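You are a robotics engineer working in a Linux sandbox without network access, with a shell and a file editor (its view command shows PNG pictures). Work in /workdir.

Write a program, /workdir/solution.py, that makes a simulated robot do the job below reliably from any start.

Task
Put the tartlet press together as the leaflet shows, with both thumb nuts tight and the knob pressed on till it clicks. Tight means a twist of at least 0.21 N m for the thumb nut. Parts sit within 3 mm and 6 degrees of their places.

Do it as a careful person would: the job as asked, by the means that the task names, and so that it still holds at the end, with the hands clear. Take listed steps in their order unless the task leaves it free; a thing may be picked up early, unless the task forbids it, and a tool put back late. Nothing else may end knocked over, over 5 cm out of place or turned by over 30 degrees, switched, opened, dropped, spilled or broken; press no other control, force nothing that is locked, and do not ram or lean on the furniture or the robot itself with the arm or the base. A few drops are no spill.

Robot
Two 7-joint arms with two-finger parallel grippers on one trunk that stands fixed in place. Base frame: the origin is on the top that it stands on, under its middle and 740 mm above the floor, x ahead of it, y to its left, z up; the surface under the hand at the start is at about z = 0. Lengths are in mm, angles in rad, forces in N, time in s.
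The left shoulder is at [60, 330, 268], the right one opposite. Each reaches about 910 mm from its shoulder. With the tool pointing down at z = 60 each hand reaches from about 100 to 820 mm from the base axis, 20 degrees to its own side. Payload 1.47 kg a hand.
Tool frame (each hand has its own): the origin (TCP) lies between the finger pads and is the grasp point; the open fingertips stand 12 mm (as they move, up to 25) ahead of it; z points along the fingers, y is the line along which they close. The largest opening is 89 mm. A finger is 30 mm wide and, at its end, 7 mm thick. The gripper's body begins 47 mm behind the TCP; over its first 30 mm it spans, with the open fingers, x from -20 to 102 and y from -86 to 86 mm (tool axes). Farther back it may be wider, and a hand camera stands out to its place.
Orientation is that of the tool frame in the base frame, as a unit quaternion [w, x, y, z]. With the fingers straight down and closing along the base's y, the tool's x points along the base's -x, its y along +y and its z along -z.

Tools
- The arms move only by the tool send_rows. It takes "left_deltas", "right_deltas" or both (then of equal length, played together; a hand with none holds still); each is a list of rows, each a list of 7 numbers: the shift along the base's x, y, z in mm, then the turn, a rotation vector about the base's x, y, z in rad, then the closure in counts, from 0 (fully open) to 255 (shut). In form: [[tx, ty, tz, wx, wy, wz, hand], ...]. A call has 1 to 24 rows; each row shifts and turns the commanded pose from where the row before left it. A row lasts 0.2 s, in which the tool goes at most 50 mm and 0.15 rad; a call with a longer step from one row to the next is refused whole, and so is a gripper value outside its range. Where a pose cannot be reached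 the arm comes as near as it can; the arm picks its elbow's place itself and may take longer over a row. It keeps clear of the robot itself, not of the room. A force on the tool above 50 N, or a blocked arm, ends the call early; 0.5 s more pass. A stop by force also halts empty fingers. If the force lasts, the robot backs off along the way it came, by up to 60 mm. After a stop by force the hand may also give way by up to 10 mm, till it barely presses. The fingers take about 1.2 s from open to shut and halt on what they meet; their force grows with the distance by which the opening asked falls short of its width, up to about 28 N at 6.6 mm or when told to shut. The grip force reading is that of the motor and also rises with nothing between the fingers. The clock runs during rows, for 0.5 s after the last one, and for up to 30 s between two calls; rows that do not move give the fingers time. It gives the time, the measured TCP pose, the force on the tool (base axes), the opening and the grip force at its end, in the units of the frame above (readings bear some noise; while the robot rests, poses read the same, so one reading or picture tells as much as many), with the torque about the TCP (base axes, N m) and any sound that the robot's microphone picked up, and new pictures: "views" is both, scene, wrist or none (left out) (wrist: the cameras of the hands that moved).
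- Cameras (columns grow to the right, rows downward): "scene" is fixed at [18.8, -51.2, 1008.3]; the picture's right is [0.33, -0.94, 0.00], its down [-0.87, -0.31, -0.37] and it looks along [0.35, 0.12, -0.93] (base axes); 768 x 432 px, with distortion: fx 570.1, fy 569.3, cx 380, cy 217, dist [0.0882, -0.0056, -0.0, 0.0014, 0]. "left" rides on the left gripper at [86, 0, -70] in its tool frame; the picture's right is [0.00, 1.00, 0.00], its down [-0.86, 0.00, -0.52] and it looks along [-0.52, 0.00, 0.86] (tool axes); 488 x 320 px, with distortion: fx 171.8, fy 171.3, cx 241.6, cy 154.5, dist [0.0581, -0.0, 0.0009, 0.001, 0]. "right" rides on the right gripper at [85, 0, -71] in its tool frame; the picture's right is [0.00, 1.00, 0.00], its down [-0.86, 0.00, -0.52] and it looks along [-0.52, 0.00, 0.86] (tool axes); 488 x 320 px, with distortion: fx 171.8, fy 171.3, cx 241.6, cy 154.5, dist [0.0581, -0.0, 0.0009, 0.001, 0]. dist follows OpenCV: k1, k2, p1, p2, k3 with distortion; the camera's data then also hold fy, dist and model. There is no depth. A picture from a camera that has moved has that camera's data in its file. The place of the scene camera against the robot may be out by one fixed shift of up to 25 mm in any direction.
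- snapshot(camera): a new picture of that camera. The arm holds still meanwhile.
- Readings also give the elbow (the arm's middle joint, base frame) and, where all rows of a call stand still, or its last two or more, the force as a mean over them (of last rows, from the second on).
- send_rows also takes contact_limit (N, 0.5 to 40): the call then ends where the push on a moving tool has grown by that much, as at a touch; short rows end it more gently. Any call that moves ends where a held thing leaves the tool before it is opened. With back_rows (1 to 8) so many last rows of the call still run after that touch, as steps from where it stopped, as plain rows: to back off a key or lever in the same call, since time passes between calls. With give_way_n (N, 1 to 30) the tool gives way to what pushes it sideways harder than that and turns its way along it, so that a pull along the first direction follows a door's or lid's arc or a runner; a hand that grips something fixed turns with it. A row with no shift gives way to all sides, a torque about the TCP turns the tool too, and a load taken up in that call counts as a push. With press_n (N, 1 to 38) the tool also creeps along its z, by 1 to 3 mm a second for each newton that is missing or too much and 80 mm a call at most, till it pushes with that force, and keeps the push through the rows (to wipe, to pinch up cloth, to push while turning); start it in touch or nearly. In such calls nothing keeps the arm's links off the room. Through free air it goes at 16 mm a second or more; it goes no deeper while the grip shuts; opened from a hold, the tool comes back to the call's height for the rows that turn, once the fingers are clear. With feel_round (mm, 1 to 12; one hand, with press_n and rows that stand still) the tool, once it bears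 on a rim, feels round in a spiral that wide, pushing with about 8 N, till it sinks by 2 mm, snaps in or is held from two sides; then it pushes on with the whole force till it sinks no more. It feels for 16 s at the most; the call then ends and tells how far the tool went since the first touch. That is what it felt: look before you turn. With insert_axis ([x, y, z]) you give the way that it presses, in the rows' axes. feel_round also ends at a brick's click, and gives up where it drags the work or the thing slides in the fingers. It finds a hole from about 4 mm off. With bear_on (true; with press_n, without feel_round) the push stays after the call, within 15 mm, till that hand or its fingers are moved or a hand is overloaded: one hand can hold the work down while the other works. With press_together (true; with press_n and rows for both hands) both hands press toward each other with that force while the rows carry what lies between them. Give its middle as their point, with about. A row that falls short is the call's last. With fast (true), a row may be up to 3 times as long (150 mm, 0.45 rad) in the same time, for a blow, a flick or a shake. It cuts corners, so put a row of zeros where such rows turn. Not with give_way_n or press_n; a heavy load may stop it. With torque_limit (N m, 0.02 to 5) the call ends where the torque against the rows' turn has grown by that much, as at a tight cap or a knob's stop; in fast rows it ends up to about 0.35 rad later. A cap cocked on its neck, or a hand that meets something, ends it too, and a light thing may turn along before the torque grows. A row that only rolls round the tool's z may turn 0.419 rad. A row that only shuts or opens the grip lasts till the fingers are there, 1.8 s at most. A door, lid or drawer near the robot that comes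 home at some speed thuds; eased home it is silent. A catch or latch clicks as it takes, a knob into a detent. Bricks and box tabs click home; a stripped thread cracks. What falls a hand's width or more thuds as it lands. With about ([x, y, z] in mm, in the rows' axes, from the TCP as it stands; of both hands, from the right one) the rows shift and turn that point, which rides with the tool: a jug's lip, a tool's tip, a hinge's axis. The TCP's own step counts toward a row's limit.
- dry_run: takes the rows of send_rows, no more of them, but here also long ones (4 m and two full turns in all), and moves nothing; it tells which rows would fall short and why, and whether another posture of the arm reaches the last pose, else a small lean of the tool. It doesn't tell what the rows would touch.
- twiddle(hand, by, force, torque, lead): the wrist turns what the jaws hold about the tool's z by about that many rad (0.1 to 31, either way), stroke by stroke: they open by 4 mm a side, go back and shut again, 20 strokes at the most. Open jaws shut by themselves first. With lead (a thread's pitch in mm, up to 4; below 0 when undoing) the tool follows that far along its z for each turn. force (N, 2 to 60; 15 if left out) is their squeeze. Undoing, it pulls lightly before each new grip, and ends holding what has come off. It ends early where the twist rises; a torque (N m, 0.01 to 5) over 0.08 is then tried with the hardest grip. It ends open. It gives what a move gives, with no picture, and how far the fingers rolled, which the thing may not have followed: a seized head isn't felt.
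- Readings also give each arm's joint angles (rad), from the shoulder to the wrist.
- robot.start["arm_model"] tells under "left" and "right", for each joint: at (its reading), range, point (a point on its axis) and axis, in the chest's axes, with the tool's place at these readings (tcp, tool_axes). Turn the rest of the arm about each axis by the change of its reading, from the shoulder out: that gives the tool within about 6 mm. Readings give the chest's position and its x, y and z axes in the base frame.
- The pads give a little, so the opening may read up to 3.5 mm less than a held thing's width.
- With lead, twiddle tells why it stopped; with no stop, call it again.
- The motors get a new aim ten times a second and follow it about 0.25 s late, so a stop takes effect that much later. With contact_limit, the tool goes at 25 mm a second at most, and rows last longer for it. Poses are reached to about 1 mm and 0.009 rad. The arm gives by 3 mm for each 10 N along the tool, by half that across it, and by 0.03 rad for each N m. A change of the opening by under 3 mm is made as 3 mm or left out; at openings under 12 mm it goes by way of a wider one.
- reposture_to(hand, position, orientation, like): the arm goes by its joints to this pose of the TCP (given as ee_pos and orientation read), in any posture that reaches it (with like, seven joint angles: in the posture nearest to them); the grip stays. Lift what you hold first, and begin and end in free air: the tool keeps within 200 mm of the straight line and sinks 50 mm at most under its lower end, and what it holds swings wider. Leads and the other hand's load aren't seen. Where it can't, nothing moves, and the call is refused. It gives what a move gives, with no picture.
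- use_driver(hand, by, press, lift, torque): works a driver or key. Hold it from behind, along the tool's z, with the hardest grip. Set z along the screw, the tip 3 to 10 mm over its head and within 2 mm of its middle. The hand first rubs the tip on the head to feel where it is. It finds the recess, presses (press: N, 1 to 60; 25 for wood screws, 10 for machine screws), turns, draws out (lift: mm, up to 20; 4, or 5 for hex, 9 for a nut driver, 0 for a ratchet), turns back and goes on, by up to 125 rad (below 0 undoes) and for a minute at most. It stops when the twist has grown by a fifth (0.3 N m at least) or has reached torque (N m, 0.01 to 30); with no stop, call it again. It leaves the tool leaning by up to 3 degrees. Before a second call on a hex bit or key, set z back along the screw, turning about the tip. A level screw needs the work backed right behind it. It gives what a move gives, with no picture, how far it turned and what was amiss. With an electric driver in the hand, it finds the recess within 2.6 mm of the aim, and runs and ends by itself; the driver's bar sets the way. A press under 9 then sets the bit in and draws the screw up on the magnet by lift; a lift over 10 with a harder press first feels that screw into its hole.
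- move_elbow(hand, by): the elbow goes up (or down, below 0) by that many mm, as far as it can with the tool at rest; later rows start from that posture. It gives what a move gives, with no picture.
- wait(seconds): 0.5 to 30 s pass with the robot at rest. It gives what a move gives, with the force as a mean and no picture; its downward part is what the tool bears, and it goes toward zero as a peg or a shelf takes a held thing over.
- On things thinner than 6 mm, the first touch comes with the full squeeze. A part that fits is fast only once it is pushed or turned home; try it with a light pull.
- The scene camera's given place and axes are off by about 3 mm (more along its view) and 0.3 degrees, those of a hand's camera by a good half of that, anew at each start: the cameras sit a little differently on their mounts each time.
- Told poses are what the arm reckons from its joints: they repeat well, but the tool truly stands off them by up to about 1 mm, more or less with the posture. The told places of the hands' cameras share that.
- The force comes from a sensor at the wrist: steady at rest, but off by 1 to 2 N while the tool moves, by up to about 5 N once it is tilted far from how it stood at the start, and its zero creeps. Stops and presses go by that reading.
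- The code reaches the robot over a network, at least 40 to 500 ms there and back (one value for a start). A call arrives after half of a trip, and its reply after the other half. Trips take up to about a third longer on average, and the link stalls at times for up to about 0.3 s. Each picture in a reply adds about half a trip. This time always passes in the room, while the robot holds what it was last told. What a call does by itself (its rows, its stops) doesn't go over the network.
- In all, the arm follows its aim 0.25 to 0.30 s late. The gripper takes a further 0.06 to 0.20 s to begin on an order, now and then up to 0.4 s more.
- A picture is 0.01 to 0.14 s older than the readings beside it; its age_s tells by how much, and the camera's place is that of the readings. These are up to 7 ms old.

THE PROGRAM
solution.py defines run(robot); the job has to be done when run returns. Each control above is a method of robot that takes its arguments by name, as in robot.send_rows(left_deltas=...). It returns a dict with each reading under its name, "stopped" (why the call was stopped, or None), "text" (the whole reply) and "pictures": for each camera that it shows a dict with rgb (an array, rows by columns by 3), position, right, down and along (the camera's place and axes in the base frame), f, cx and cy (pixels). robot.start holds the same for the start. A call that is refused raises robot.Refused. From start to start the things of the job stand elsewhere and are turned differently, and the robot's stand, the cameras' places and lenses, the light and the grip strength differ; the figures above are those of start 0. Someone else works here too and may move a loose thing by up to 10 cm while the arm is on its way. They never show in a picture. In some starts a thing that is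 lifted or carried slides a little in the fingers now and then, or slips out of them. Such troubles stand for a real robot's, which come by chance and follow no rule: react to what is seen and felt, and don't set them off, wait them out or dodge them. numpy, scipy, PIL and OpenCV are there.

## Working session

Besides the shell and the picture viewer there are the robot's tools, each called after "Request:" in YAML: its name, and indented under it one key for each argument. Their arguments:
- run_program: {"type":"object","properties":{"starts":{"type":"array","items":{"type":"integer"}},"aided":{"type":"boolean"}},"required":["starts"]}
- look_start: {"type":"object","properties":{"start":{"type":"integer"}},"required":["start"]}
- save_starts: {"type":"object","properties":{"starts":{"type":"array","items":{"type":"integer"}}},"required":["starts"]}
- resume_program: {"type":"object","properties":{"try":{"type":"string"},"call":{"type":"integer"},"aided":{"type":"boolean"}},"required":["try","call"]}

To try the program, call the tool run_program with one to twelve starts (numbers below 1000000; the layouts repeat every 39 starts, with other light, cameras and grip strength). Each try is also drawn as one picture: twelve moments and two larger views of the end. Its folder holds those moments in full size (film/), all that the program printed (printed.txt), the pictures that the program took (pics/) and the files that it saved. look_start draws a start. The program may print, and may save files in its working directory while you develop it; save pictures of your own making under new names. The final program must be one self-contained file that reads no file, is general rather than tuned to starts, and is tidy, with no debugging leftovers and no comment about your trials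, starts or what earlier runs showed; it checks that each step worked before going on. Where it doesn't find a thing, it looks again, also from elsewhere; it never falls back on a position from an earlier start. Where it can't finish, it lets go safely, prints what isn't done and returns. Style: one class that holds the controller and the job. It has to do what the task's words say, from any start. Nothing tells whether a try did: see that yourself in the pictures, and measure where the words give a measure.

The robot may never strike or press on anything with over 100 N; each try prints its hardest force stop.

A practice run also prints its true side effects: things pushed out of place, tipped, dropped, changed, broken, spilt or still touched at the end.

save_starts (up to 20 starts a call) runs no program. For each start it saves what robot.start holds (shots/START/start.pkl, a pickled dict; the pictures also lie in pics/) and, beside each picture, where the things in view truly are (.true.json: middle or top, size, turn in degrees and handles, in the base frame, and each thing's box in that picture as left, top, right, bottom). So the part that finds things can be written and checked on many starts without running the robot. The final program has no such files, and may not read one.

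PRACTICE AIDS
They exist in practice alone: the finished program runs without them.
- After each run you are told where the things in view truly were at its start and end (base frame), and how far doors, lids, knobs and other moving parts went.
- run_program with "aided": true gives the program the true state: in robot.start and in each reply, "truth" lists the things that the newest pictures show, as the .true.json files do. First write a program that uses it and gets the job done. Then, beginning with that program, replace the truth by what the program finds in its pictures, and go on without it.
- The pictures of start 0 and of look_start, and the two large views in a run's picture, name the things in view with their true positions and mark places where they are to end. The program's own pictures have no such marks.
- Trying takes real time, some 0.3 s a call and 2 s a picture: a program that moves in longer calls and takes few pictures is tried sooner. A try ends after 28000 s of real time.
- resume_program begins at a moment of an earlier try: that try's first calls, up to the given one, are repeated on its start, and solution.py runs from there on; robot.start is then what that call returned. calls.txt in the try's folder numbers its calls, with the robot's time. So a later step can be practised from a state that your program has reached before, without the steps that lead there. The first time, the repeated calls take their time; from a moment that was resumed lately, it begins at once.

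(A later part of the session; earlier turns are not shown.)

```bash
cd /workdir && cat dev/head.py dev/kin.py dev/geo.py dev/plan.py
```

```text
"""Puts the tartlet press together, with the hand cameras for eyes and the wrist force for touch."""
from types import SimpleNamespace

import cv2
import numpy as np
from numpy.linalg import norm
from scipy import ndimage
from scipy.optimize import least_squares
from scipy.spatial.distance import cdist
from scipy.spatial.transform import Rotation

SIDE = {'left': -1.0, 'right': 1.0}
SHOULDER = {'left': np.array([60.0, 330.0, 268.0]), 'right': np.array([60.0, -330.0, 268.0])}
LINK_STEP = np.array([(0, 0, 0), (0, 0, 0), (0, 0, 0), (52.5, 0, 293), (-77.5, 0, 342.5), (0, 0, 0), (-76, 0, 97)])
TOOL_LENGTH = 149.8
JOINT_LOW = np.array([-3.054, -2.024, -3.054, 0.4, -3.054, -1.658, -3.054])  # the elbow is straight at 0.4
JOINT_HIGH = np.array([3.054, 2.059, 3.054, 3.159, 3.054, 3.106, 3.054])
JOINT_SWEEP = np.array([600, 600, 400, 450, 250, 300, 100])  # about how many mm a radian of each joint moves the hand
HALF_TURN = np.diag([-1.0, -1.0, 1.0])


def rot_z(a):
    c, s, o = np.cos(a), np.sin(a), np.zeros_like(a, float)
    return np.stack([c, -s, o, s, c, o, o, o, o + 1], -1).reshape(np.shape(a) + (3, 3))


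def rot_y(a):
    c, s, o = np.cos(a), np.sin(a), np.zeros_like(a, float)
    return np.stack([c, o, s, o, o + 1, o, -s, o, c], -1).reshape(np.shape(a) + (3, 3))


def rot_x(a):
    return Rotation.from_rotvec((a, 0, 0)).as_matrix()


def transposed(R):
    return np.swapaxes(R, -1, -2)


def apply(R, v):
    return (R @ np.asarray(v, float)[..., None])[..., 0]


def wrap(a, period=2 * np.pi):
    return (a + period / 2) % period - period / 2


def pointing_down(yaw, lean=0.0):
    """Tool axes with the fingers down and the camera on the side `yaw`; `lean` tips the fingers toward it."""
    return rot_z(yaw) @ np.diag([1.0, -1.0, -1.0]) @ rot_y(lean)


def link_frames(hand, q):
    """Origins and axes of the seven links and of the tool, for joint angles of shape (..., 7)."""
    q = np.asarray(q, float)
    origin = np.broadcast_to(SHOULDER[hand], q.shape[:-1] + (3,))
    axes, frames = np.eye(3), []
    for i in range(7):
        origin = origin + apply(axes, LINK_STEP[i])
        axes = axes @ (rot_y(q[..., i]) if i % 2 else rot_z(SIDE[hand] * q[..., i]))
        frames.append((origin, axes))
    return frames + [(origin + TOOL_LENGTH * axes[..., 2], axes @ HALF_TURN)]


def postures(hand, p, R, last):
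    """All joint angles that put the tool at (p, R) with the last joint at `last`, and the index of their pose."""
    side = SIDE[hand]
    R6 = R @ HALF_TURN @ rot_z(-side * last)
    d = p - apply(R6, LINK_STEP[6] + [0, 0, TOOL_LENGTH]) - SHOULDER[hand]
    upper, fore = LINK_STEP[3], LINK_STEP[4]
    with np.errstate(invalid='ignore'):
        bend = np.arccos(((d * d).sum(-1) - upper @ upper - fore @ fore) / (2 * norm(upper) * norm(fore)))
        q4 = bend + np.arctan2(upper[0], upper[2]) - np.arctan2(fore[0], fore[2])
        d4, d6 = apply(rot_y(-q4), upper) + fore, apply(transposed(R6), d)
        spread = np.arccos(d4[:, 2] / np.hypot(d6[:, 0], d6[:, 2]))
    found = []
    for sign in (1, -1):
        q6 = wrap(sign * spread - np.arctan2(d6[:, 0], d6[:, 2]))
        d5 = apply(rot_y(q6), d6)
        q5 = np.arctan2(d4[:, 1], d4[:, 0]) - np.arctan2(d5[:, 1], d5[:, 0])
        R3 = R6 @ rot_y(-q6) @ rot_z(-q5) @ rot_y(-q4)
        q1, q3 = np.arctan2(R3[:, 1, 2], R3[:, 0, 2]), np.arctan2(R3[:, 2, 1], -R3[:, 2, 0])
        q2 = np.arccos(np.clip(R3[:, 2, 2], -1, 1))
        for flip in (0, 1):
            found.append(np.stack([wrap(side * q1 + flip * np.pi), q2 * (1 - 2 * flip), wrap(side * q3 + flip * np.pi),
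                                   q4, wrap(side * q5), q6, last], -1))
    q, index = np.concatenate(found), np.tile(np.arange(len(last)), 4)
    inside = joint_room(q) > 0
    return q[inside], index[inside]


def joint_room(q):
    return np.minimum(q - JOINT_LOW, JOINT_HIGH - q).min(-1)


def follow(hand, q, p, R, steps=6):
    """The joint angles on a straight tool path to (p, R), moved as little as can be, as the arm does it."""
    p0, R0 = link_frames(hand, q)[7]
    turn = Rotation.from_matrix(R @ transposed(R0)).as_rotvec()
    path = []
    for k in np.linspace(0, 1, steps + 1)[1:]:
        aim_p, aim_R = p0 + k * (p - p0), Rotation.from_rotvec(k * turn).as_matrix() @ R0
        for _ in range(2):
            frames = link_frames(hand, q)
            tool_p, tool_R = frames[7]
            axis = np.stack([f[1][..., 1] if i % 2 else SIDE[hand] * f[1][..., 2] for i, f in enumerate(frames[:7])], -2)
            arm = tool_p[..., None, :] - np.stack([f[0] for f in frames[:7]], -2)
            J = np.concatenate([np.cross(axis, arm) / 300, axis], -1)
            miss = np.concatenate([(aim_p - tool_p) / 300, Rotation.from_matrix(aim_R @ transposed(tool_R)).as_rotvec()], -1)
            q = q + apply(J, np.linalg.solve(transposed(J) @ J + 1e-4 * np.eye(6), miss[..., None])[..., 0])
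        path.append(q)
    return np.stack(path, -2)


# Shapes of the robot and of the things (mm)

UP = np.array([0.0, 0.0, 1.0])
OTHER = {'left': 'right', 'right': 'left'}
ARM_BALLS = np.array([  # link, x, y, z, radius, for the right arm
    (0, 0, 0, 0, 50), (0, 0, 45, 0, 50), (1, 0, 85, 0, 50), (1, 0, 85, 55, 48), (1, 0, 60, 105, 48), (1, 0, 0, 120, 48),
    (1, 0, 0, 175, 48), (2, 0, 0, 230, 48), (2, 20, 0, 275, 48), (2, 52, -10, 293, 46), (3, 0, -55, 0, 46),
    (3, 0, -92, 0, 42), (3, -38, -92, 35, 42), (3, -70, -85, 70, 42), (3, -77, -40, 75, 44), (3, -77, 0, 85, 44),
    (3, -77, 0, 135, 44), (4, 0, 0, -155, 44), (4, 0, -30, -115, 36), (4, 0, -60, -85, 28), (4, 0, -65, -45, 28),
    (4, 0, -50, 0, 38), (5, 0, 0, 0, 40), (5, -40, 0, 0, 44), (5, -76, 0, -10, 40), (5, -76, 0, 35, 39),
    (5, -76, 0, 75, 39)])
PALM_BALLS = np.array([  # x, y, z, radius in the tool frame
    (0, 0, -67, 25), (0, 30, -67, 25), (0, -30, -67, 25), (0, 14, -100, 39), (0, -14, -100, 39), (0, 0, -135, 42),
    (-38, 0, -98, 27), (93, 0, -80, 25), (72, 0, -98, 15), (52, 0, -110, 15)])
FINGER_BALLS = np.array([  # the same from the inner edge of a fingertip
    (-10, 4, -5, 5.5), (0, 4, -5, 5.5), (10, 4, -5, 5.5), (-9, 6, -17, 7), (9, 6, -17, 7), (-8, 6, -30, 8),
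    (8, 6, -30, 8), (0, 10, -46, 17), (0, 26, -58, 13), (0, 35, -72, 14)])
POST_X, POST_TOP, PLATE_TOP = 62.0, 133.0, 21.0
SHEET_WIDTH, SHEET_LENGTH, SHEET_LEAN, LEAFLET_DEPTH = 420.0, 306.0, np.radians(30), 193.0
YAWS = np.arange(24) * np.pi / 12
CORNERS = np.indices((2, 2, 2)).reshape(3, -1).T * 2 - 1
CIRCLE = np.c_[np.cos(np.arange(32) * np.pi / 16), np.sin(np.arange(32) * np.pi / 16)]


def turned(*outline, x=0.0):
    """A round piece; its outline, in (radius, z) pairs, runs up the outside and down the inside."""
    return SimpleNamespace(at=np.array([x, 0.0]), plan=CIRCLE, outline=np.array(outline, float))


def tube(inner, outer, height):
    return turned((inner, 0), (outer, 0), (outer, height), (inner, height), (inner, 0))


def block(a, b, low, high, y=0.0):
    """A square piece with the half length a and the half width b."""
    return SimpleNamespace(at=np.array([0.0, y]), plan=np.array([(a, b), (-a, b), (-a, -b), (a, -b)]),
                           outline=np.array([(0, low), (1, low), (1, high), (0, high)], float))


SHAPES = dict(
    base=[block(89.5, 57.3, 0, 18), turned((31, PLATE_TOP), (31, 27), (30, 27), (30, PLATE_TOP)),
          *(turned((5, PLATE_TOP), (5, 114), (4, 115), (4, 131), (3, POST_TOP), (0, POST_TOP), x=x) for x in (-POST_X, POST_X))],
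    rack=[block(75, 30, 0, 12)],
    die=[turned((0, 0), (29, 0), (29, 24), (24, 24), (17, 12), (0, 12))],
    tin=[turned((0, 0), (17, 0), (26.6, 22), (16, 1), (0, 1))],
    punch=[turned((0, 0), (15, 0), (24, 19), (24, 28), (0, 28)), turned((5, 28), (5, 104), (4, 105), (4, 115), (3, 116.5), (0, 116.5))],
    sleeve=[tube(6, 9.7, 80)],
    bridge=[block(79, 17, 0, 16), *(turned((r + 1, 16), (r, 16), (r, 0), (r + 1, 0), x=x)
                                    for x, r in ((-POST_X, 5.8), (0, 9.5), (POST_X, 5.8)))],
    nut=[tube(5, 14.2, 14)],
    bush=[turned((5.8, 0), (9, 0), (9, 12), (15, 12), (15, 24), (5.8, 24), (5.8, 0))],
    ring=[tube(5.5, 12, 10.5)],
    knob=[turned((5, 0), (11, 0), (11, 9), (17, 13.5), (20.4, 18), (21.3, 22), (20.4, 26), (17, 30.3), (10.6, 34), (0, 35.5))],
    sheet=[block(SHEET_WIDTH / 2, 0.5, 0, SHEET_LENGTH)],
    fingers=[block(15, 3.5, -21, 10.4, y) for y in (-47.9, 47.9)])


def solid(centre, half, axes=np.eye(3), rounded=0, pad=0.0, below=False):
    """A box or, with two or three of its axes rounded, a cylinder or a ball.

    The arms keep `pad` away from it; one that lies `below` the shoulders counts only from the elbow on."""
    return SimpleNamespace(centre=np.asarray(centre, float), half=np.asarray(half, float), axes=axes, rounded=rounded,
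                           pad=pad, below=below)


def pillar(x, y, radius, low, high, pad=0.0, below=False):
    return solid((x, y, (low + high) / 2), (radius, radius, (high - low) / 2), rounded=2, pad=pad, below=below)


BODY_MARGIN = 25.0  # the arms' controller keeps this far from the robot's own body
TRUNK = [pillar(0, 0, 50, 0, 45, 6), pillar(0, 0, 40, 45, 97), solid((0, 0, 106), (72, 27, 9)), solid((-80, 0, 113), (37, 37, 17)),
         solid((-78, 0, 415), (20, 20, 310), rot_y(-0.254), 2, 10), pillar(-135, 0, 100, 690, 910, BODY_MARGIN)]
TRUNK += [pillar(x, y, 64, 0, 14, BODY_MARGIN) for x, y, _ in SHOULDER.values()]
TRUNK += [solid((x - 62, y, 40), (28, 35, 30), pad=BODY_MARGIN) for x, y, _ in SHOULDER.values()]
TRUNK += [pillar(x, y, 50, 0, z, BODY_MARGIN, below=True) for x, y, z in SHOULDER.values()]


def solids_of(thing, slim=False):
    """Boxes and cylinders that hold a thing or, if slim, lie just within it."""
    found = []
    for piece in thing.pieces:
        for a, b in zip(piece.outline, piece.outline[1:]):
            cuts = np.linspace(a, b, 2 + int(abs(b[0] - a[0]) / 3) * slim) if b[1] > a[1] else []
            for (r0, z0), (r1, z1) in zip(cuts, cuts[1:]):
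                half = np.r_[(min if slim else max)(r0, r1) * piece.plan.max(0), (z1 - z0) / 2] - 0.4 * slim
                found.append(solid(thing.p + thing.R @ (*piece.at, (z0 + z1) / 2), half, thing.R, 2 * (piece.plan is CIRCLE)))
    return found


def balls_of(thing):
    """Balls that cover a thing."""
    balls = []
    for s in solids_of(thing):
        long = 2 if s.rounded else 0
        girth = s.half[0] if s.rounded else norm(s.half[1:])
        count = int(np.ceil(s.half[long] / max(girth, 8) * 1.5))
        step = s.half[long] / count
        balls += [(*(s.centre + s.axes[:, long] * (2 * k + 1 - count) * step), np.hypot(girth, step)) for k in range(count)]
    return np.array(balls)


def fingertip(opening):
    """How far the fingertips stand ahead of the TCP."""
    return np.interp(opening, (0, 18.8, 32.8, 46.8, 60.8, 74.8, 88.8), (24.4, 25.1, 24.7, 23.3, 20.7, 17.0, 12.1))


def hand_balls(opening):
    finger = FINGER_BALLS + (0, opening / 2, fingertip(opening), 0)
    return np.vstack([PALM_BALLS, finger, finger * (1, -1, 1, 1)])


def arm_balls(hand, q, tool_balls):
    """Centres (..., n, 3), radii and link numbers of the balls of an arm and of those that ride on its tool."""
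    frames = link_frames(hand, q)
    links = np.r_[ARM_BALLS[:, 0], np.full(len(tool_balls), 7)]
    balls = np.vstack([ARM_BALLS[:, 1:] * (1, SIDE[hand], 1, 1), tool_balls])
    centres = [frames[k][0][..., None, :] + balls[links == k, :3] @ transposed(frames[k][1]) for k in np.unique(links)]
    return np.concatenate(centres, -2), balls[:, 3], links


def gaps(solids, centres, radii, far=80.0):
    """The gap between each ball and the solid nearest to it, up to `far`."""
    points, radii = centres.reshape(-1, 3), np.broadcast_to(radii, centres.shape[:-1]).ravel()
    gap, lengths = np.full(len(points), far), (points * points).sum(-1)
    for s in solids:
        near = np.flatnonzero(lengths - 2 * points @ s.centre + s.centre @ s.centre < (norm(s.half) + s.pad + far + 50) ** 2)
        q = np.abs((points[near] - s.centre) @ s.axes)
        q[:, :s.rounded] = norm(q[:, :s.rounded], axis=1, keepdims=True)
        q = (q - s.half)[:, max(s.rounded - 1, 0):]
        distance = norm(np.maximum(q, 0), axis=1) + np.minimum(q.max(1), 0)
        gap[near] = np.minimum(gap[near], distance - s.pad - radii[near])
    return gap.reshape(centres.shape[:-1])


def arm_clearance(hand, q, tool_balls, solids):
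    """The least gap between an arm and the solids, the table or itself; links are given more room than the hand."""
    centres, radii, links = arm_balls(hand, q, tool_balls)
    gap, outer = gaps([s for s in solids if not s.below], centres, radii), links >= 3
    gap[..., outer] = np.minimum(gap[..., outer], gaps([s for s in solids if s.below], centres[..., outer, :], radii[outer]))
    gap = np.minimum(gap, np.where(radii > 20, centres[..., 2] - radii, np.inf)) - np.where(links < 7, 10, 0)
    a, b = np.nonzero((links[:, None] + 3 <= links) & (radii > 12))
    own = norm(centres[..., a, :] - centres[..., b, :], axis=-1) - radii[a] - radii[b] - BODY_MARGIN * (links[a] == 0)
    return np.minimum(gap.min(-1), 2 * own.min(-1))


def leaflet_behind(sheet):
    """The leaflet as a slab behind its sheet."""
    half = np.array([SHEET_WIDTH / 2, 80, SHEET_LENGTH / 2])
    return solid(sheet.p + sheet.R @ (half * (0, 1, 1)), half, sheet.R, pad=8)


def thing_at(kind, p, R=np.eye(3), pieces=None, fallen=False):
    return SimpleNamespace(kind=kind, p=np.array(p, float), R=np.array(R, float), pieces=pieces or SHAPES.get(kind), fallen=fallen, seen_from=np.inf)


def joined(base, parts):
    """A base and the parts that stand upright on it, as one thing."""
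    places = [(part, base.R.T @ (part.p - base.p)) for part in parts]
    return thing_at(base.kind, base.p, base.R, base.pieces + [
        SimpleNamespace(at=piece.at + p[:2], plan=piece.plan, outline=piece.outline + (0, p[2])) for part, p in places for piece in part.pieces])


def middle_of(thing):
    """The middle of a thing's first piece."""
    return thing.p + thing.R[:, 2] * thing.pieces[0].outline[:, 1].max() / 2


def is_upright(thing):
    return thing.R[2, 2] > 0.97


def is_spun(thing):
    """Whether a thing looks the same however it is turned about the vertical."""
    return thing.pieces[0].plan is CIRCLE and abs(thing.R[2, 2]) > 0.97


def floor_of(thing):
    """The height of the lowest point of a round or level thing."""
    return thing.p[2] + min((piece.outline @ (-norm(thing.R[2, :2]), thing.R[2, 2])).min() for piece in thing.pieces)


def resting(thing, floor):
    return thing_at(thing.kind, thing.p + UP * (floor - floor_of(thing)), thing.R)


# Planning

def clearances(p, R, opening, solids, rise):
    """The least gap between the solids and a hand that goes straight up from each of the poses (p, R)."""
    balls, line = hand_balls(opening), p[:, None] + np.linspace(0, rise, 12)[:, None] * UP
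    return gaps(solids, line[:, :, None] + (balls[:, :3] @ transposed(R))[:, None], balls[:, 3]).min((1, 2))


def approaches(hand, p, R, opening, solids, least, most):
    """Postures from which the hand can go straight down to one of the poses (p, R), over `least` to `most` mm."""
    balls = hand_balls(opening)
    rises = np.r_[np.linspace(0, least, int(least // 45) + 2), np.arange(least + 40, most + 20, 40)]
    needed = int(least // 45) + 2
    room = clearances(p, R, opening, solids, least)
    pose = np.repeat(np.flatnonzero(room > 0.5), 24)
    q, index = postures(hand, p[pose], R[pose], np.resize(np.linspace(-2.76, 2.76, 24), len(pose)))
    pose = pose[index]
    gap = arm_clearance(hand, q, PALM_BALLS, solids)
    keep = (gap > 0) & (joint_room(q) > 0.12)
    q, pose, gap = q[keep], pose[keep], gap[keep]
    top, rise, slack, going = q.copy(), np.zeros(len(q)), joint_room(q), np.arange(len(q))
    for k, height in enumerate(rises[1:], 1):
        if not len(going):
            break
        aim = p[pose[going]] + height * UP
        step = follow(hand, top[going], aim, R[pose[going]], 1)[:, 0]
        free = arm_clearance(hand, step, PALM_BALLS if k < needed else balls, solids)
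        good = ((free > (0 if k < needed else np.minimum(gap[going], 15))) & (joint_room(step) > 0.12)
                & (np.abs(step - top[going]).max(-1) < 0.45) & (norm(link_frames(hand, step)[7][0] - aim, axis=-1) < 1.5))
        going = going[good]
        top[going], rise[going] = step[good], height
        gap[going], slack[going] = np.minimum(gap[going], free[good]), np.minimum(slack[going], joint_room(step[good]))
    elbow = link_frames(hand, q)[3][0][:, 2]
    cost = 8 / (room[pose] + 2) + 25 / (gap + 6) + 0.25 / slack + (most - rise) / 150 - elbow / 250 + 0.3 / q[:, 3]
    cost += 0.1 * np.abs(q[:, [2, 4]]).sum(1) + (q[:, 5] < 0.2)
    return [SimpleNamespace(hand=hand, p=p[pose[i]], R=R[pose[i]], q=q[i], top=top[i], rise=rise[i], cost=cost[i])
            for i in np.flatnonzero(rise >= least)]


def free_turn(hand, q, pivot, opening, solids, way):
    """How far each posture can swing its hand about an upright axis through `pivot`; `way` is -1 for clockwise."""
    q, angle, going = q.copy(), np.zeros(len(q)), np.arange(len(q))
    (p, R), balls = link_frames(hand, q)[7], hand_balls(opening) - (0, 0, 4, 0)
    for turn in np.arange(0.2, 5.7, 0.2):
        if len(going):
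            swing = rot_z(way * turn)
            q[going] = follow(hand, q[going], pivot + (p[going] - pivot) @ swing.T, swing @ R[going], 1)[:, 0]
            going = going[(arm_clearance(hand, q[going], balls, solids) > 3) & (joint_room(q[going]) > 0.25)]
            angle[going] = turn
    return angle


def route(hand, start, goal, balls, solids, random):
    """Postures that lead from start to goal by straight joint moves, or None. Grows a tree from each end."""
    ends = np.array([start, goal])
    allowed = np.minimum(arm_clearance(hand, ends, balls, solids), 20) - 2

    def advance(a, b):
        """The farthest posture on the way from a to b that can be got to, and whether it is b."""
        q = np.linspace(a, b, int(norm((b - a) * JOINT_SWEEP) / 16) + 3)[1:]
        need = np.minimum((allowed + 25 * norm(q[:, None] - ends, axis=-1)).min(-1), 20)
        blocked = np.flatnonzero(arm_clearance(hand, q, balls, solids) < need)
        return (b, True) if not len(blocked) else (q[blocked[0] - 3] if blocked[0] > 2 else None, False)

    def grow(tree, aim):
        path = min(tree, key=lambda path: norm((path[-1] - aim) * JOINT_SWEEP))
        q, there = advance(path[-1], aim)
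        if q is None:
            return None, False
        tree.append(path + [q])
        return tree[-1], there

    if advance(start, goal)[1]:
        return [goal]
    trees = [[start]], [[goal]]
    for k in range(700):
        aim = start + random.uniform() * (goal - start) + random.normal(0, min(0.25 + k / 100, 1.3), 7)
        first = grow(trees[k % 2], np.clip(aim, JOINT_LOW + 0.15, JOINT_HIGH - 0.15))[0]
        second, met = grow(trees[1 - k % 2], first[-1]) if first else (None, False)
        if met:
            path = (first + second[-2::-1])[::1 - 2 * (k % 2)]
            break
    else:
        return None
    for _ in range(4):
        dense, path = [path[0]] + [q for a, b in zip(path, path[1:]) for q in np.linspace(a, b, 5)[1:]], [path[-1]]
        while len(dense) > 1:
            keep = next((i for i, q in enumerate(dense[:-2]) if advance(path[-1], q)[1]), len(dense) - 2)
            path.append(dense[keep])
            dense = dense[:keep + 1]
    return path[1:]
```

```bash
cd /workdir && cat dev/see.py dev/find.py dev/truth.py dev/stub.py dev/show.sh
```

```text
# Pictures

HUES = dict(  # logarithms of red over green and of blue over green, less those of the table
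    wood=(0, 0), grey=(-0.165, 0.27), red=(0.6, 0.23), pink=(0.27, 0.48), yellow=(0.07, -0.55), blue=(-0.48, 0.68), green=(-0.62, -0.07))
PAINTS = dict(base='red', die='blue', ring='pink', nut='yellow', bush='green')  # all else is grey
LIGHTNESS = dict(knob=(-9, -0.68), tin=(-0.85, -0.18), punch=(-0.15, 9))  # of their darker parts, in the same way
WOOD = np.array([0.19, -0.32, -0.43])  # the table against the hand's white shell
SHELL_ROW = 276  # from here down a hand's camera shows that shell


def view_of(picture, eye):
    """A hand camera's picture made ready for use; its edges are the products of its gradients, at twice its size."""
    rgb = picture['rgb'].astype(np.float32)
    soft = cv2.GaussianBlur(rgb, (0, 0), 0.7)
    colour = np.log(soft + 6) @ np.float32([(1, 0, 0), (-1, -1, 1), (0, 1, 0)])
    wood = np.median(colour[-20:, 200:290], (0, 1)) + WOOD
    rgb, soft, colour = rgb[:SHELL_ROW], soft[:SHELL_ROW], colour[:SHELL_ROW]
    colour -= np.median(np.vstack([colour[norm(colour[..., :2] - wood[:2], axis=-1) < 0.14], np.tile(wood, (1500, 1))]), 0)
    nearest = norm(colour[..., None, :2] - np.float32(list(HUES.values())), axis=-1).argmin(-1)
    opposed = cv2.resize(soft, None, fx=2, fy=2, interpolation=cv2.INTER_CUBIC) @ np.float32([(0.3, 1.5, 0), (0.4, -1.5, -1.5), (0.3, 0, 1.5)])
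    light = cv2.resize(cv2.GaussianBlur(rgb.max(-1), (0, 0), 8) + 30, None, fx=2, fy=2)[..., None]
    across, down = (cv2.Sobel(opposed, -1, *order, scale=0.25) / light for order in ((1, 0), (0, 1)))
    matrix = np.array([(picture['f'], 0, picture['cx']), (0, picture['fy'], picture['cy']), (0, 0, 1)])
    axes, dist = np.array([picture['right'], picture['down'], picture['along']], float), np.array(picture['dist'], float)
    pixels = np.float32(np.indices(nearest.shape)[::-1]).reshape(2, -1).T
    rays = np.c_[cv2.undistortPoints(pixels[:, None], matrix, dist)[:, 0], np.ones(len(pixels))] @ axes
    return SimpleNamespace(eye=eye, axes=axes, matrix=matrix, dist=dist, rays=np.float32(rays / norm(rays, axis=1)[:, None]).reshape(rgb.shape),
                           hues={name: nearest == k for k, name in enumerate(HUES)}, light=colour[..., 2], glare=soft[..., 1] > 235, blockers=[],
                           edges=np.stack([(a * b).sum(-1) for a, b in ((across, across), (across, down), (down, down))], -1))


def project(view, points):
    """Pixels of points; those behind the camera come out far off the picture."""
    x, y, z = np.moveaxis((points - view.eye) @ view.axes.T, -1, 0)
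    z = np.maximum(z, 0.2 * np.hypot(x, y) + 1e-6)
    x, y, (k1, k2, p1, p2, _) = x / z, y / z, view.dist
    r = x * x + y * y
    grown = 1 + r * k1 + np.minimum(r, 4) ** 2 * k2
    bent = np.stack([x * grown + 2 * p1 * x * y + p2 * (r + 2 * x * x), y * grown + 2 * p2 * x * y + p1 * (r + 2 * y * y)], -1)
    return bent * np.diag(view.matrix)[:2] + view.matrix[:2, 2]


def sample(image, pixels):
    """The image at pixels of shape (rows, columns, 2); zero off its edge."""
    return cv2.remap(image, np.float32(pixels), None, cv2.INTER_LINEAR)


def hidden(solids, eye, points):
    """Whether one of the solids lies between the eye and each point."""
    lines, blocked = points.reshape(-1, 3) - eye, np.zeros(points.shape[:-1], bool)
    lengths = (lines * lines).sum(1)
    for s in solids:
        middle, k = s.centre - eye, s.rounded
        along = np.maximum(lines @ middle, 0)
        near = np.flatnonzero(middle @ middle - along * along / lengths < s.half @ s.half)
        start, way = -middle @ s.axes, lines[near] @ s.axes + 1e-9
        mid, reach = -start / way, s.half / np.abs(way)
        if k:
            square = (way[:, :k] ** 2).sum(1, keepdims=True)
            mid[:, :k] = -(way[:, :k] @ start[:k])[:, None] / square
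            reach[:, :k] = np.sqrt(np.maximum(mid[:, :1] ** 2 - (start[:k] @ start[:k] - s.half[0] ** 2) / square, 0))
        blocked.flat[near] |= np.maximum((mid - reach).max(1), 0) < np.minimum((mid + reach).min(1), 1)
    return blocked


def edges_of(thing, eye, spacing):
    """Short stretches (n, 2, 3) of the creases and outlines of a thing that face the eye."""
    eye, stretches = (eye - thing.p) @ thing.R, []
    for piece in thing.pieces:
        radius, height = piece.outline.T[:, :, None, None]
        here = np.concatenate([radius * piece.plan + piece.at, height + 0 * piece.plan[:, :1]], -1)
        beside, slope = np.roll(here, -1, 1), np.diff(piece.outline, axis=0)
        normal = np.cross((beside - here)[:-1] + (beside - here)[1:], here[1:] - here[:-1])
        front = (normal * (eye - here[:-1])).sum(-1) > 0
        sharp = np.abs(wrap(np.diff(np.arctan2(slope[:, 1], slope[:, 0]))))[:, None] > 1
        rim = (front[:-1] != front[1:]) | (front[1:] & sharp)
        side = (front != np.roll(front, 1, 1)) | (front & (slope[:, 1:] > 0) & (piece.plan is not CIRCLE))
        for a, b in (*zip(here[1:-1][rim], beside[1:-1][rim]), *zip(here[:-1][side], here[1:][side])):
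            cuts = a + np.linspace(0, 1, int(norm(b - a) / spacing) + 2)[:, None] * (b - a)
            stretches.append(np.stack([cuts[:-1], cuts[1:]], 1))
    return thing.p + np.concatenate(stretches) @ thing.R.T


def edges_in(view, thing):
    """The edge points of a thing that show in a view, their normals and lengths there, and the share of them all that they are."""
    ends = edges_of(thing, view.eye, norm(thing.p - view.eye) / 50)
    ends = ends[~hidden(solids_of(thing, slim=True), view.eye, ends.mean(1))]
    points, pixels = ends.mean(1), project(view, ends)
    way = pixels[:, 1] - pixels[:, 0]
    length = norm(way, axis=1)
    shown = ((pixels > 2) & (pixels < np.array(view.light.shape[::-1]) - 3)).all((1, 2)) & (length > 1e-3)
    shown[shown] = ~hidden(view.blockers, view.eye, points[shown] + 0.004 * (view.eye - points[shown]))
    return points[shown], way[shown, ::-1] * (1, -1) / length[shown, None], length[shown], shown.mean()


def displaced(thing, motion):
    return thing_at(thing.kind, thing.p + motion[:3], Rotation.from_rotvec(motion[3:]).as_matrix() @ thing.R, thing.pieces)


def align(views, thing, motions, stiffness=0.02):
    """Moves a thing till its edges lie on those of the views; gives it and how strong its edges are there (0 to 1).

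    Each of the motions, a shift and a turn, is the most that it may be moved that way."""
    motions, spent, span = np.array(motions, float), 0, np.ones(len(motions))
    for _ in range(3):
        seen = [(view, *edges_in(view, thing)[:3]) for view in views]
        seen = [(view, project(view, points), points, normal, length) for view, points, normal, length in seen if len(points) > 5]
        if not seen:
            return thing, 0.0
        flows = [np.array([project(view, points + 0.05 * (m[:3] + np.cross(m[3:], points - thing.p))) - pixels for m in motions]) * 20
                 for view, pixels, points, _, _ in seen]
        counts = np.clip(np.max([norm(flow, axis=2).mean(1) for flow in flows], 0) * span, 4, (40, 22, 9, 4)[len(motions) - 1])
        trials = np.stack(np.meshgrid(*(np.linspace(-s, s, 2 * int(c) + 1) for s, c in zip(span, counts))), -1).reshape(-1, len(span))
        score = 0
        for (view, pixels, _, normal, length), flow in zip(seen, flows):
            products = sample(view.edges, np.tensordot(np.float32(2 * trials), np.float32(flow), 1) + np.float32(2 * pixels + 0.5))
            weights = np.float32(np.c_[normal[:, 0] ** 2, 2 * normal.prod(1), normal[:, 1] ** 2])
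            strength = np.sqrt(np.abs(np.einsum('knc,nc->kn', products, weights)))
            score = score + (strength / (strength + 0.06)) @ length
        score /= sum(length.sum() for *_, length in seen)
        best = np.argmax(score - stiffness * ((spent + trials) ** 2).sum(1))
        thing, spent, span = displaced(thing, trials[best] @ motions), spent + trials[best], 1.3 * span / counts
    return thing, score[best]


# Finding things

RESTS = dict(die=(0, 180, 90), tin=(0, 180), punch=(0, 92, 102), sleeve=(0, 90), nut=(0, 90), bush=(0, 180, 63, 90),
             ring=(0, 90), knob=(0, 180, 62), bridge=(0,), base=(0,))  # the tilts, in degrees, at which a thing can lie
CELL = 12.0
TABLE = np.stack(np.meshgrid(np.arange(-700, 1100, CELL), np.arange(-1100, 1100, CELL), 0.0, indexing='ij'), -1)[:, :, 0]


def paint_of(view, kind):
    """The pixels that have a kind's colour, in plain light or in a glare."""
    paint = view.hues[PAINTS.get(kind, 'grey')]
    return paint | {'base': view.hues['pink'], 'nut': view.glare}.get(kind, paint)


def covered(view, solids):
    """The pixels that show one of the solids, or nearly."""
    coarse = hidden(solids, view.eye, view.eye + 2000 * view.rays[::2, ::2])
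    return ndimage.binary_dilation(coarse).repeat(2, 0).repeat(2, 1)


def silhouette(view, thing):
    """A box of the picture round a thing, and the pixels in it that show the thing and that show its paint."""
    solids = solids_of(thing, slim=True)
    pixels = project(view, np.concatenate([s.centre + (CORNERS * s.half) @ s.axes.T for s in solids]))[:, ::-1]
    low, high = np.clip([pixels.min(0) - 8, pixels.max(0) + 9], 0, view.light.shape).astype(int)
    box = np.s_[low[0]:high[0], low[1]:high[1]]
    points = view.eye + 2000 * view.rays[box]
    count = len(solids_of(thing_at(thing.kind, thing.p, thing.R, thing.pieces[:1]), slim=True))
    first, others = hidden(solids[:count], view.eye, points), hidden(solids[count:], view.eye, points)
    if not is_upright(thing):
        return box, first | others, first | others
    if thing.kind == 'sleeve':  # upright steel mirrors the table
        return box, first, hidden([solid(thing.p + 80 * thing.R[:, 2], (9.3, 9.3, 0.2), thing.R, 2)], view.eye, points)
    return box, first | others, first & ~others


def likeness(view, thing):
    """The share of a thing that has its paint less the share round it that isn't wood, and how light its darker parts are."""
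    box, whole, painted = silhouette(view, thing)
    rays, rim = view.rays[box], np.zeros_like(whole)
    painted[painted] = ~hidden(view.blockers, view.eye, view.eye + rays[painted] * (norm(middle_of(thing) - view.eye) - 10))
    if painted.sum() < 6:
        return 0.0, 0.0
    rim = ndimage.binary_dilation(whole, iterations=5) & ~ndimage.binary_dilation(whole, iterations=2)
    rim[rim] = ~hidden(view.blockers, view.eye, view.eye + rays[rim] * 2000)
    stray = (rim & ~view.hues['wood'][box]).sum() / (rim.sum() + 5)
    return paint_of(view, thing.kind)[box][painted].mean() - stray, np.percentile(view.light[box][painted], 25)


def placed(views, thing, reach):
    """A thing shifted on its floor by up to `reach` to where the views show it, with notes on how well they do.

    Its sureness lies between 0 and 1; its evidence also grows with the length of the edges that it accounts for."""
    turn = UP * min(reach / 50, 0.25)
    motions = [(reach, 0, 0, 0, 0, 0), (0, reach, 0, 0, 0, 0), (*np.cross(turn, thing.p - middle_of(thing)), *turn)]
    thing, strength = align(views, thing, motions[:2] if is_spun(thing) else motions)
    (like, light), edges = np.mean([likeness(view, thing) for view in views], 0), [edges_in(view, thing) for view in views]
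    return SimpleNamespace(thing=thing, sureness=strength * like, light=light, shown=min(share for *_, share in edges),
                           evidence=max(strength - 0.35, 0) * like * sum(length.sum() for _, _, length, _ in edges))


def guesses(view, kind, rests, masked):
    """For each patch of a kind's paint, the poses at rest (floor, tilt) whose silhouettes are most like the patch."""
    paint = np.uint8(paint_of(view, kind) & ~masked)
    if kind == 'base':
        paint = cv2.morphologyEx(paint & view.hues['red'], cv2.MORPH_CLOSE, np.ones((35, 35))) & ~masked
    _, patches, sizes, centres = cv2.connectedComponentsWithStats(paint, connectivity=4)
    for k in 1 + np.flatnonzero(sizes[1:, 4] >= 10):
        ray, area = view.rays[round(centres[k, 1]), round(centres[k, 0])], sizes[k, 4]
        if view.eye[2] > -800 * ray[2] or ray[2] > -0.35:
            continue
        for floor, tilt in rests:
            trials = []
            for yaw in YAWS if tilt else YAWS[:12]:
                thing = resting(thing_at(kind, (0, 0, 0), rot_z(yaw) @ rot_x(np.radians(tilt))), floor)
                centre = thing.p + 80 * UP if (kind, tilt) == ('sleeve', 0) else middle_of(thing)
                drop = centre[2] - view.eye[2]
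                thing.p += view.eye + ray / ray[2] * drop - centre
                box, _, painted = silhouette(view, thing)
                painted &= ~masked[box]
                if painted.any() and 0.3 < area / painted.sum() < 2.8:
                    way = view.rays[box][painted].mean(0)
                    thing.p += (ray / ray[2] - way / way[2]) * drop
                    box, _, painted = silhouette(view, thing)
                    common = (patches[box][painted] == k).sum()
                    trials.append((common / (area + (painted & ~masked[box]).sum() - common), thing))
                if is_spun(thing) or not trials:
                    break
            yield from (thing for share, thing in sorted(trials, key=lambda trial: -trial[0])[:4 if tilt else 1] if share > 0.35)


def ground_in(view, image, height=0.0):
    """An image of the view laid out over the table, at a height; zero where the view is too slant."""
    points = TABLE + height * UP
    steep = view.eye[2] - height > 0.33 * norm(points - view.eye, axis=-1)
    return sample(np.float32(image), project(view, points)) * steep


def wood_in(view):
    """The cells of the table that a view shows bare."""
    return ndimage.binary_opening(ground_in(view, view.hues['wood']) > 0.9, np.ones((4, 4)))


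def find_sheet(views):
    """The leaflet's sheet, as printed paper that leans back from the wood in front of it; None if the views show none."""
    heights, evidence, counts = np.array([0, 15, 60, 110, 160]), 0, 0
    for view in views:
        ink = (view.hues['red'] | view.hues['pink']) & (cv2.blur(np.float32(view.hues['grey']), (25, 25)) > 0.4)
        paper = 0.25 + np.minimum(cv2.GaussianBlur(np.float32(ink), (0, 0), 14) * 25, 0.75)
        free = ~covered(view, view.robot)
        printed = np.where(cv2.medianBlur(np.uint8(view.hues['wood']), 9), -1, paper) * free
        evidence = evidence + np.array([ground_in(view, printed, z) for z in heights])
        counts = counts + np.array([ground_in(view, free, z) for z in heights])
        view.blockers = view.robot
    layers = np.pad(evidence / np.maximum(counts, 1), ((0, 0), (25, 25), (25, 25)))
    marks = [(0, x, -22, -1 / 25) for x in np.linspace(-195, 195, 9)]  # layer, place and weight
    for layer, y in enumerate(heights[1:] * np.tan(SHEET_LEAN), 1):
        marks += [(layer, x, y, 1 / 75) for x in np.linspace(-195, 195, 9)] + [(layer, x, y, -1 / 50) for x in (-228, 228)]
    marks, (rows, columns), best, sheet = np.array(marks), TABLE.shape[:2], 0.58, None
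    for yaw in np.arange(0, 2 * np.pi, 0.05):
        offsets = 25 + np.round(marks[:, 1:3] @ rot_z(yaw)[:2, :2].T / CELL).astype(int)
        score = sum(weight * layers[int(layer), i:i + rows, j:j + columns] for (layer, _, _, weight), (i, j) in zip(marks, offsets))
        if score.max() > best:
            best, sheet = score.max(), thing_at('sheet', TABLE.reshape(-1, 3)[score.argmax()], rot_z(yaw) @ rot_x(-SHEET_LEAN))
    if sheet:
        sheet, strength = align(views, sheet, [(25, 0, 0, 0, 0, 0), (0, 25, 0, 0, 0, 0), (0, 0, 0, 0, 0, 0.1)])
        if strength > 0.56:
            return sheet
    return None
NAMES={'tartlet press base':'base','press die':'die','fluted tartlet tin':'tin','press punch':'punch','spacer sleeve':'sleeve','press bridge':'bridge','guide bush':'bush','stop ring':'ring','thumb nut':'nut','palm knob':'knob','leaflet':'leaflet','peg rack':'rack'}
def true_thing(t):
    k=NAMES.get(t['name'])
    if k is None: return None
    R=rot_z(np.radians(t['yaw']));p=np.array([*t['centre'][:2],t['foot_top_z'][0]],float)
    if k=='leaflet': p=p-R[:,1]*96.5
    th=thing_at(k,p,R);th.tilt=t['tilt'];th.centre=np.array(t['centre']);return th


import pickle,time
class Aided(PressBuilder):
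    def __init__(s,robot):
        super().__init__(robot);s.log=[];s.t0=time.time();s.tag='start'
        for cam,pic in robot.start['pictures'].items(): s.log.append(dict(tag='start',cam=cam,pic=pic,truth=robot.start['truth'],st={k:v for k,v in robot.start.items() if k not in('pictures','truth')}))
    def note(s,*a): print(f"[{s.readings['clock']:.0f}|{time.time()-s.t0:.0f}]",*a,flush=True,file=open('notes.txt','a'))
    def command(s,control,**k):
        try: return super().command(control,**k)
        except s.robot.Refused as e: s.note('REFUSED',e,k.get('hand'),s.reading('joint angles',k.get('hand')).round(2).tolist(),np.round(k.get('like',0),2).tolist());raise
        finally:
            r=s.readings;extra={a:b for a,b in r.items() if not(a.startswith(('left','right','chest')) or a in('truth','text','pictures','clock','stopped','arm_model'))}
            opt={a:b for a,b in k.items() if a in('contact_limit','press_n','feel_round','torque_limit')}
            if opt or extra or r['stopped']: s.note('   ',opt,s.reading('ee_pos'),'F',s.reading('contact_force'),'T',s.reading('torque'),'w',s.reading('gripper_width'),(r['stopped'] or '')[:110],extra or '')
    def reposture(s,hand,q):
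        ok=super().reposture(hand,q);d=np.abs(s.reading('joint angles',hand)-q).max()
        if d>.15: s.note('posture off',hand,round(d,2),q.round(2),s.reading('joint angles',hand))
        return ok
    def go_to_start_of(s,plans):
        p=super().go_to_start_of(plans)
        if not p: s.note('NO WAY',len(plans));return p
        s.note('plan',p.hand,p.p.round(),'yaw',round(np.arctan2(p.R[1,0],p.R[0,0]),2),'lean',round(np.arcsin(p.R[2,0]),2),'q',p.q.round(2),'rise',round(p.rise),'cost',round(p.cost,1));return p
    def snap(s,tag,cam=None):
        cam=cam or s.hand;r=s.robot.snapshot(camera=cam)
        s.log.append(dict(tag=tag,cam=cam,pic=r['pictures'][cam],truth=r['truth'],st={k:v for k,v in s.readings.items() if k not in('pictures','truth','text')},held=s.held and vars(s.held),fitted=list(s.fitted),things={k:vars(v) for k,v in s.things.items()}))
        th=[t for t in map(true_thing,r['truth']) if t]
        for t in th:
            if t.kind=='base':
                if t.R[:,0]@s.things['base'].R[:,0]<0: t.R=t.R@HALF_TURN
        return th
    def save(s): pickle.dump(s.log,open('log.pkl','wb'))
    def survey(s):
        T=pickle.load(open('/workdir/tmp/allt.pkl','rb'));now=[t for t in s.robot.start['truth']]
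        key=lambda L:sum(min([norm(np.subtract(a['centre'],b['centre'])) for b in L if b['name']==a['name']]+[50]) for a in now)
        L=min(T.values(),key=key);s.add([t for t in map(true_thing,L) if t])
        for h in SIDE:
            s.hand=h;p,R=s.pose()
            if p[2]<340: s.move(np.r_[p[:2],340])
        s.park('left');s.park('right');s.snap('parked','scene')
        for h,spots in(('right',[((300,-350),0.),((200,-100),-1.6),((-50,-550),-2.4)]),('left',[((300,350),0.),((200,100),1.6),((-50,550),2.4)])):
            s.hand=h
            for xy,yaw in spots:
                plans=approaches(h,np.tile([*xy,380.],(3,1)),pointing_down(yaw+np.array([0,.5,-.5]),.4),88,s.obstacles(h,other_parked=True),10,10)
                if plans and s.go_to_start_of(plans): s.add(s.snap('survey'))
        s.note('things',sorted(s.things))
    def add(s,th):
        for t in th:
            if t.kind=='leaflet':
                s.leaflet=lf=t;a=np.round(np.arctan2(lf.R[1,1],lf.R[0,1])/(np.pi/4))*np.pi/4;n=rot_z(a)[:,0]
                d=max((lf.p+lf.R@(x,193,0))@n for x in(-210,210));s.wall=solid(n*(d+300)+UP*700,(300,2000,900),rot_z(a),pad=10)
            elif t.kind in('nut','sleeve'):
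                if not any(u.kind==t.kind and norm(u.p-t.p)<15 for u in s.things.values()):
                    free=[n for n in(t.kind+' 1',t.kind+' 2') if n not in s.things and n not in s.fitted]
                    if free: s.things[free[0]]=t
            else: s.things[t.kind]=t
    def see_again(s,name):
        old=s.things[name];th=[t for t in s.snap('pick '+name) if t.kind==old.kind and t.p[2]<15 and not any(n!=name and u.kind==t.kind and norm(u.p-t.p)<10 for n,u in s.things.items())]
        if not th: s.note('not seen',name);del s.things[name];return False
        t=min(th,key=lambda t:norm(t.p-old.p))
        if t.R[:,0]@old.R[:,0]<0: t.R=t.R@HALF_TURN
        if norm(t.p-old.p)>3: s.note('MOVED',name,old.p,t.p,'tcp',s.pose()[0])
        if t.tilt>10: s.note('TILTED',name,t.tilt);raise SystemError('tilted')
        s.things[name]=t;return True
    def update_held(s,th):
        p,R=s.pose();th=[t for t in th if t.kind==s.held.kind and norm(t.centre-p)<70]
        if th:
            t=min(th,key=lambda t:norm(t.centre-p));H=SHAPES[t.kind][0].outline[:,1].max()
            m=R.T@(t.centre-p)-s.held.R[:,2]*H/2
            if norm(m-s.held.p)>1.8 or t.tilt>1: s.note('SLID',t.kind,s.held.p.round(1),m.round(1),'tilt',t.tilt,'yaw',np.degrees(np.arctan2(t.R[1,0],t.R[0,0])-np.arctan2(R[1,0],R[0,0])).round())
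            if norm(m-s.held.p)>1.8: s.held.p=m*(1,0,1)
    def see_held(s): s.update_held(s.snap('held '+s.held.kind))
    def see_press(s):
        th=s.snap('press '+(s.held.kind if s.held else ''));s.held and s.update_held(th)
        for t in th:
            if t.kind=='base':
                if norm(t.p-s.things['base'].p)>2: s.note('BASE MOVED',t.p,s.things['base'].p)
                s.things['base']=t
        return True
    def see_fitted(s,name):
        th=s.snap('fitted '+name);b=s.things['base'];s.note('FITTED',name,[(t.kind,(b.R.T@(t.p-b.p)).round(1).tolist(),t.tilt) for t in th if t.kind in(kind_of(name),'punch') and norm(t.p[:2]-b.p[:2])<100]);s.save();return True
    def on_table(s,spots,r): return spots[:,0]>120
    def search(s,names):
        name=names[0];c=getattr(s,'lost_at',np.array([300,0,0.]))
        for k in range(4):
            for h in(s.hand,OTHER[s.hand]):
                xy=c[:2]+s.random.normal(0,50*k,2)
                plans=approaches(h,np.tile([*xy,260.],(24,1)),pointing_down(YAWS),88,s.obstacles(h,other_parked=True),10,10)
                if plans: break
            else: continue
            if not s.go_to_start_of(plans): continue
            s.grip(88);s.snap('search scene','scene')
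            th=[t for t in s.snap('search '+name) if t.kind==kind_of(name) and not any(u.kind==t.kind and norm(u.p-t.p)<10 for u in s.scenery())]
            if th:
                s.note('FOUND',name,th[0].centre,'tilt',th[0].tilt,'foot',th[0].p[2]);s.things[name]=th[0]
                if th[0].tilt>10 or th[0].p[2]>14: raise SystemError('fallen')
                return
        raise SystemError('not found')
    def can_descend(s,d):
        ok=super().can_descend(d)
        if not ok: s.note('DRY SHORT',s.hand,s.pose()[0].round(),d)
        return ok
    def do_step(s,name):
        if time.time()-s.t0>2400: raise SystemError('too long')
        super().do_step(name)
def run(robot):
    b=Aided(robot)
    try: b.run()
    except (SystemError,RuntimeError) as e: b.note('GAVE UP',e)
    finally: b.save();b.note('end')
f=$1/notes.txt; [ -f $f ] || f=$1/printed.txt
sed -e "s/{'stopped in row.*//" -e 's/stopped in row \([0-9]*\) ([a-z]* hand): the force on the tool changed.*/TOUCH@\1/' -e 's/stopped in row \([0-9]*\) ([a-z]* hand): the torque grew.*/TWIST@\1/' -e "s/'//g" -e 's/  */ /g' -e 's/torque_limit/tq/;s/contact_limit/cl/;s/press_n/pn/' $f | cut -c1-170
```

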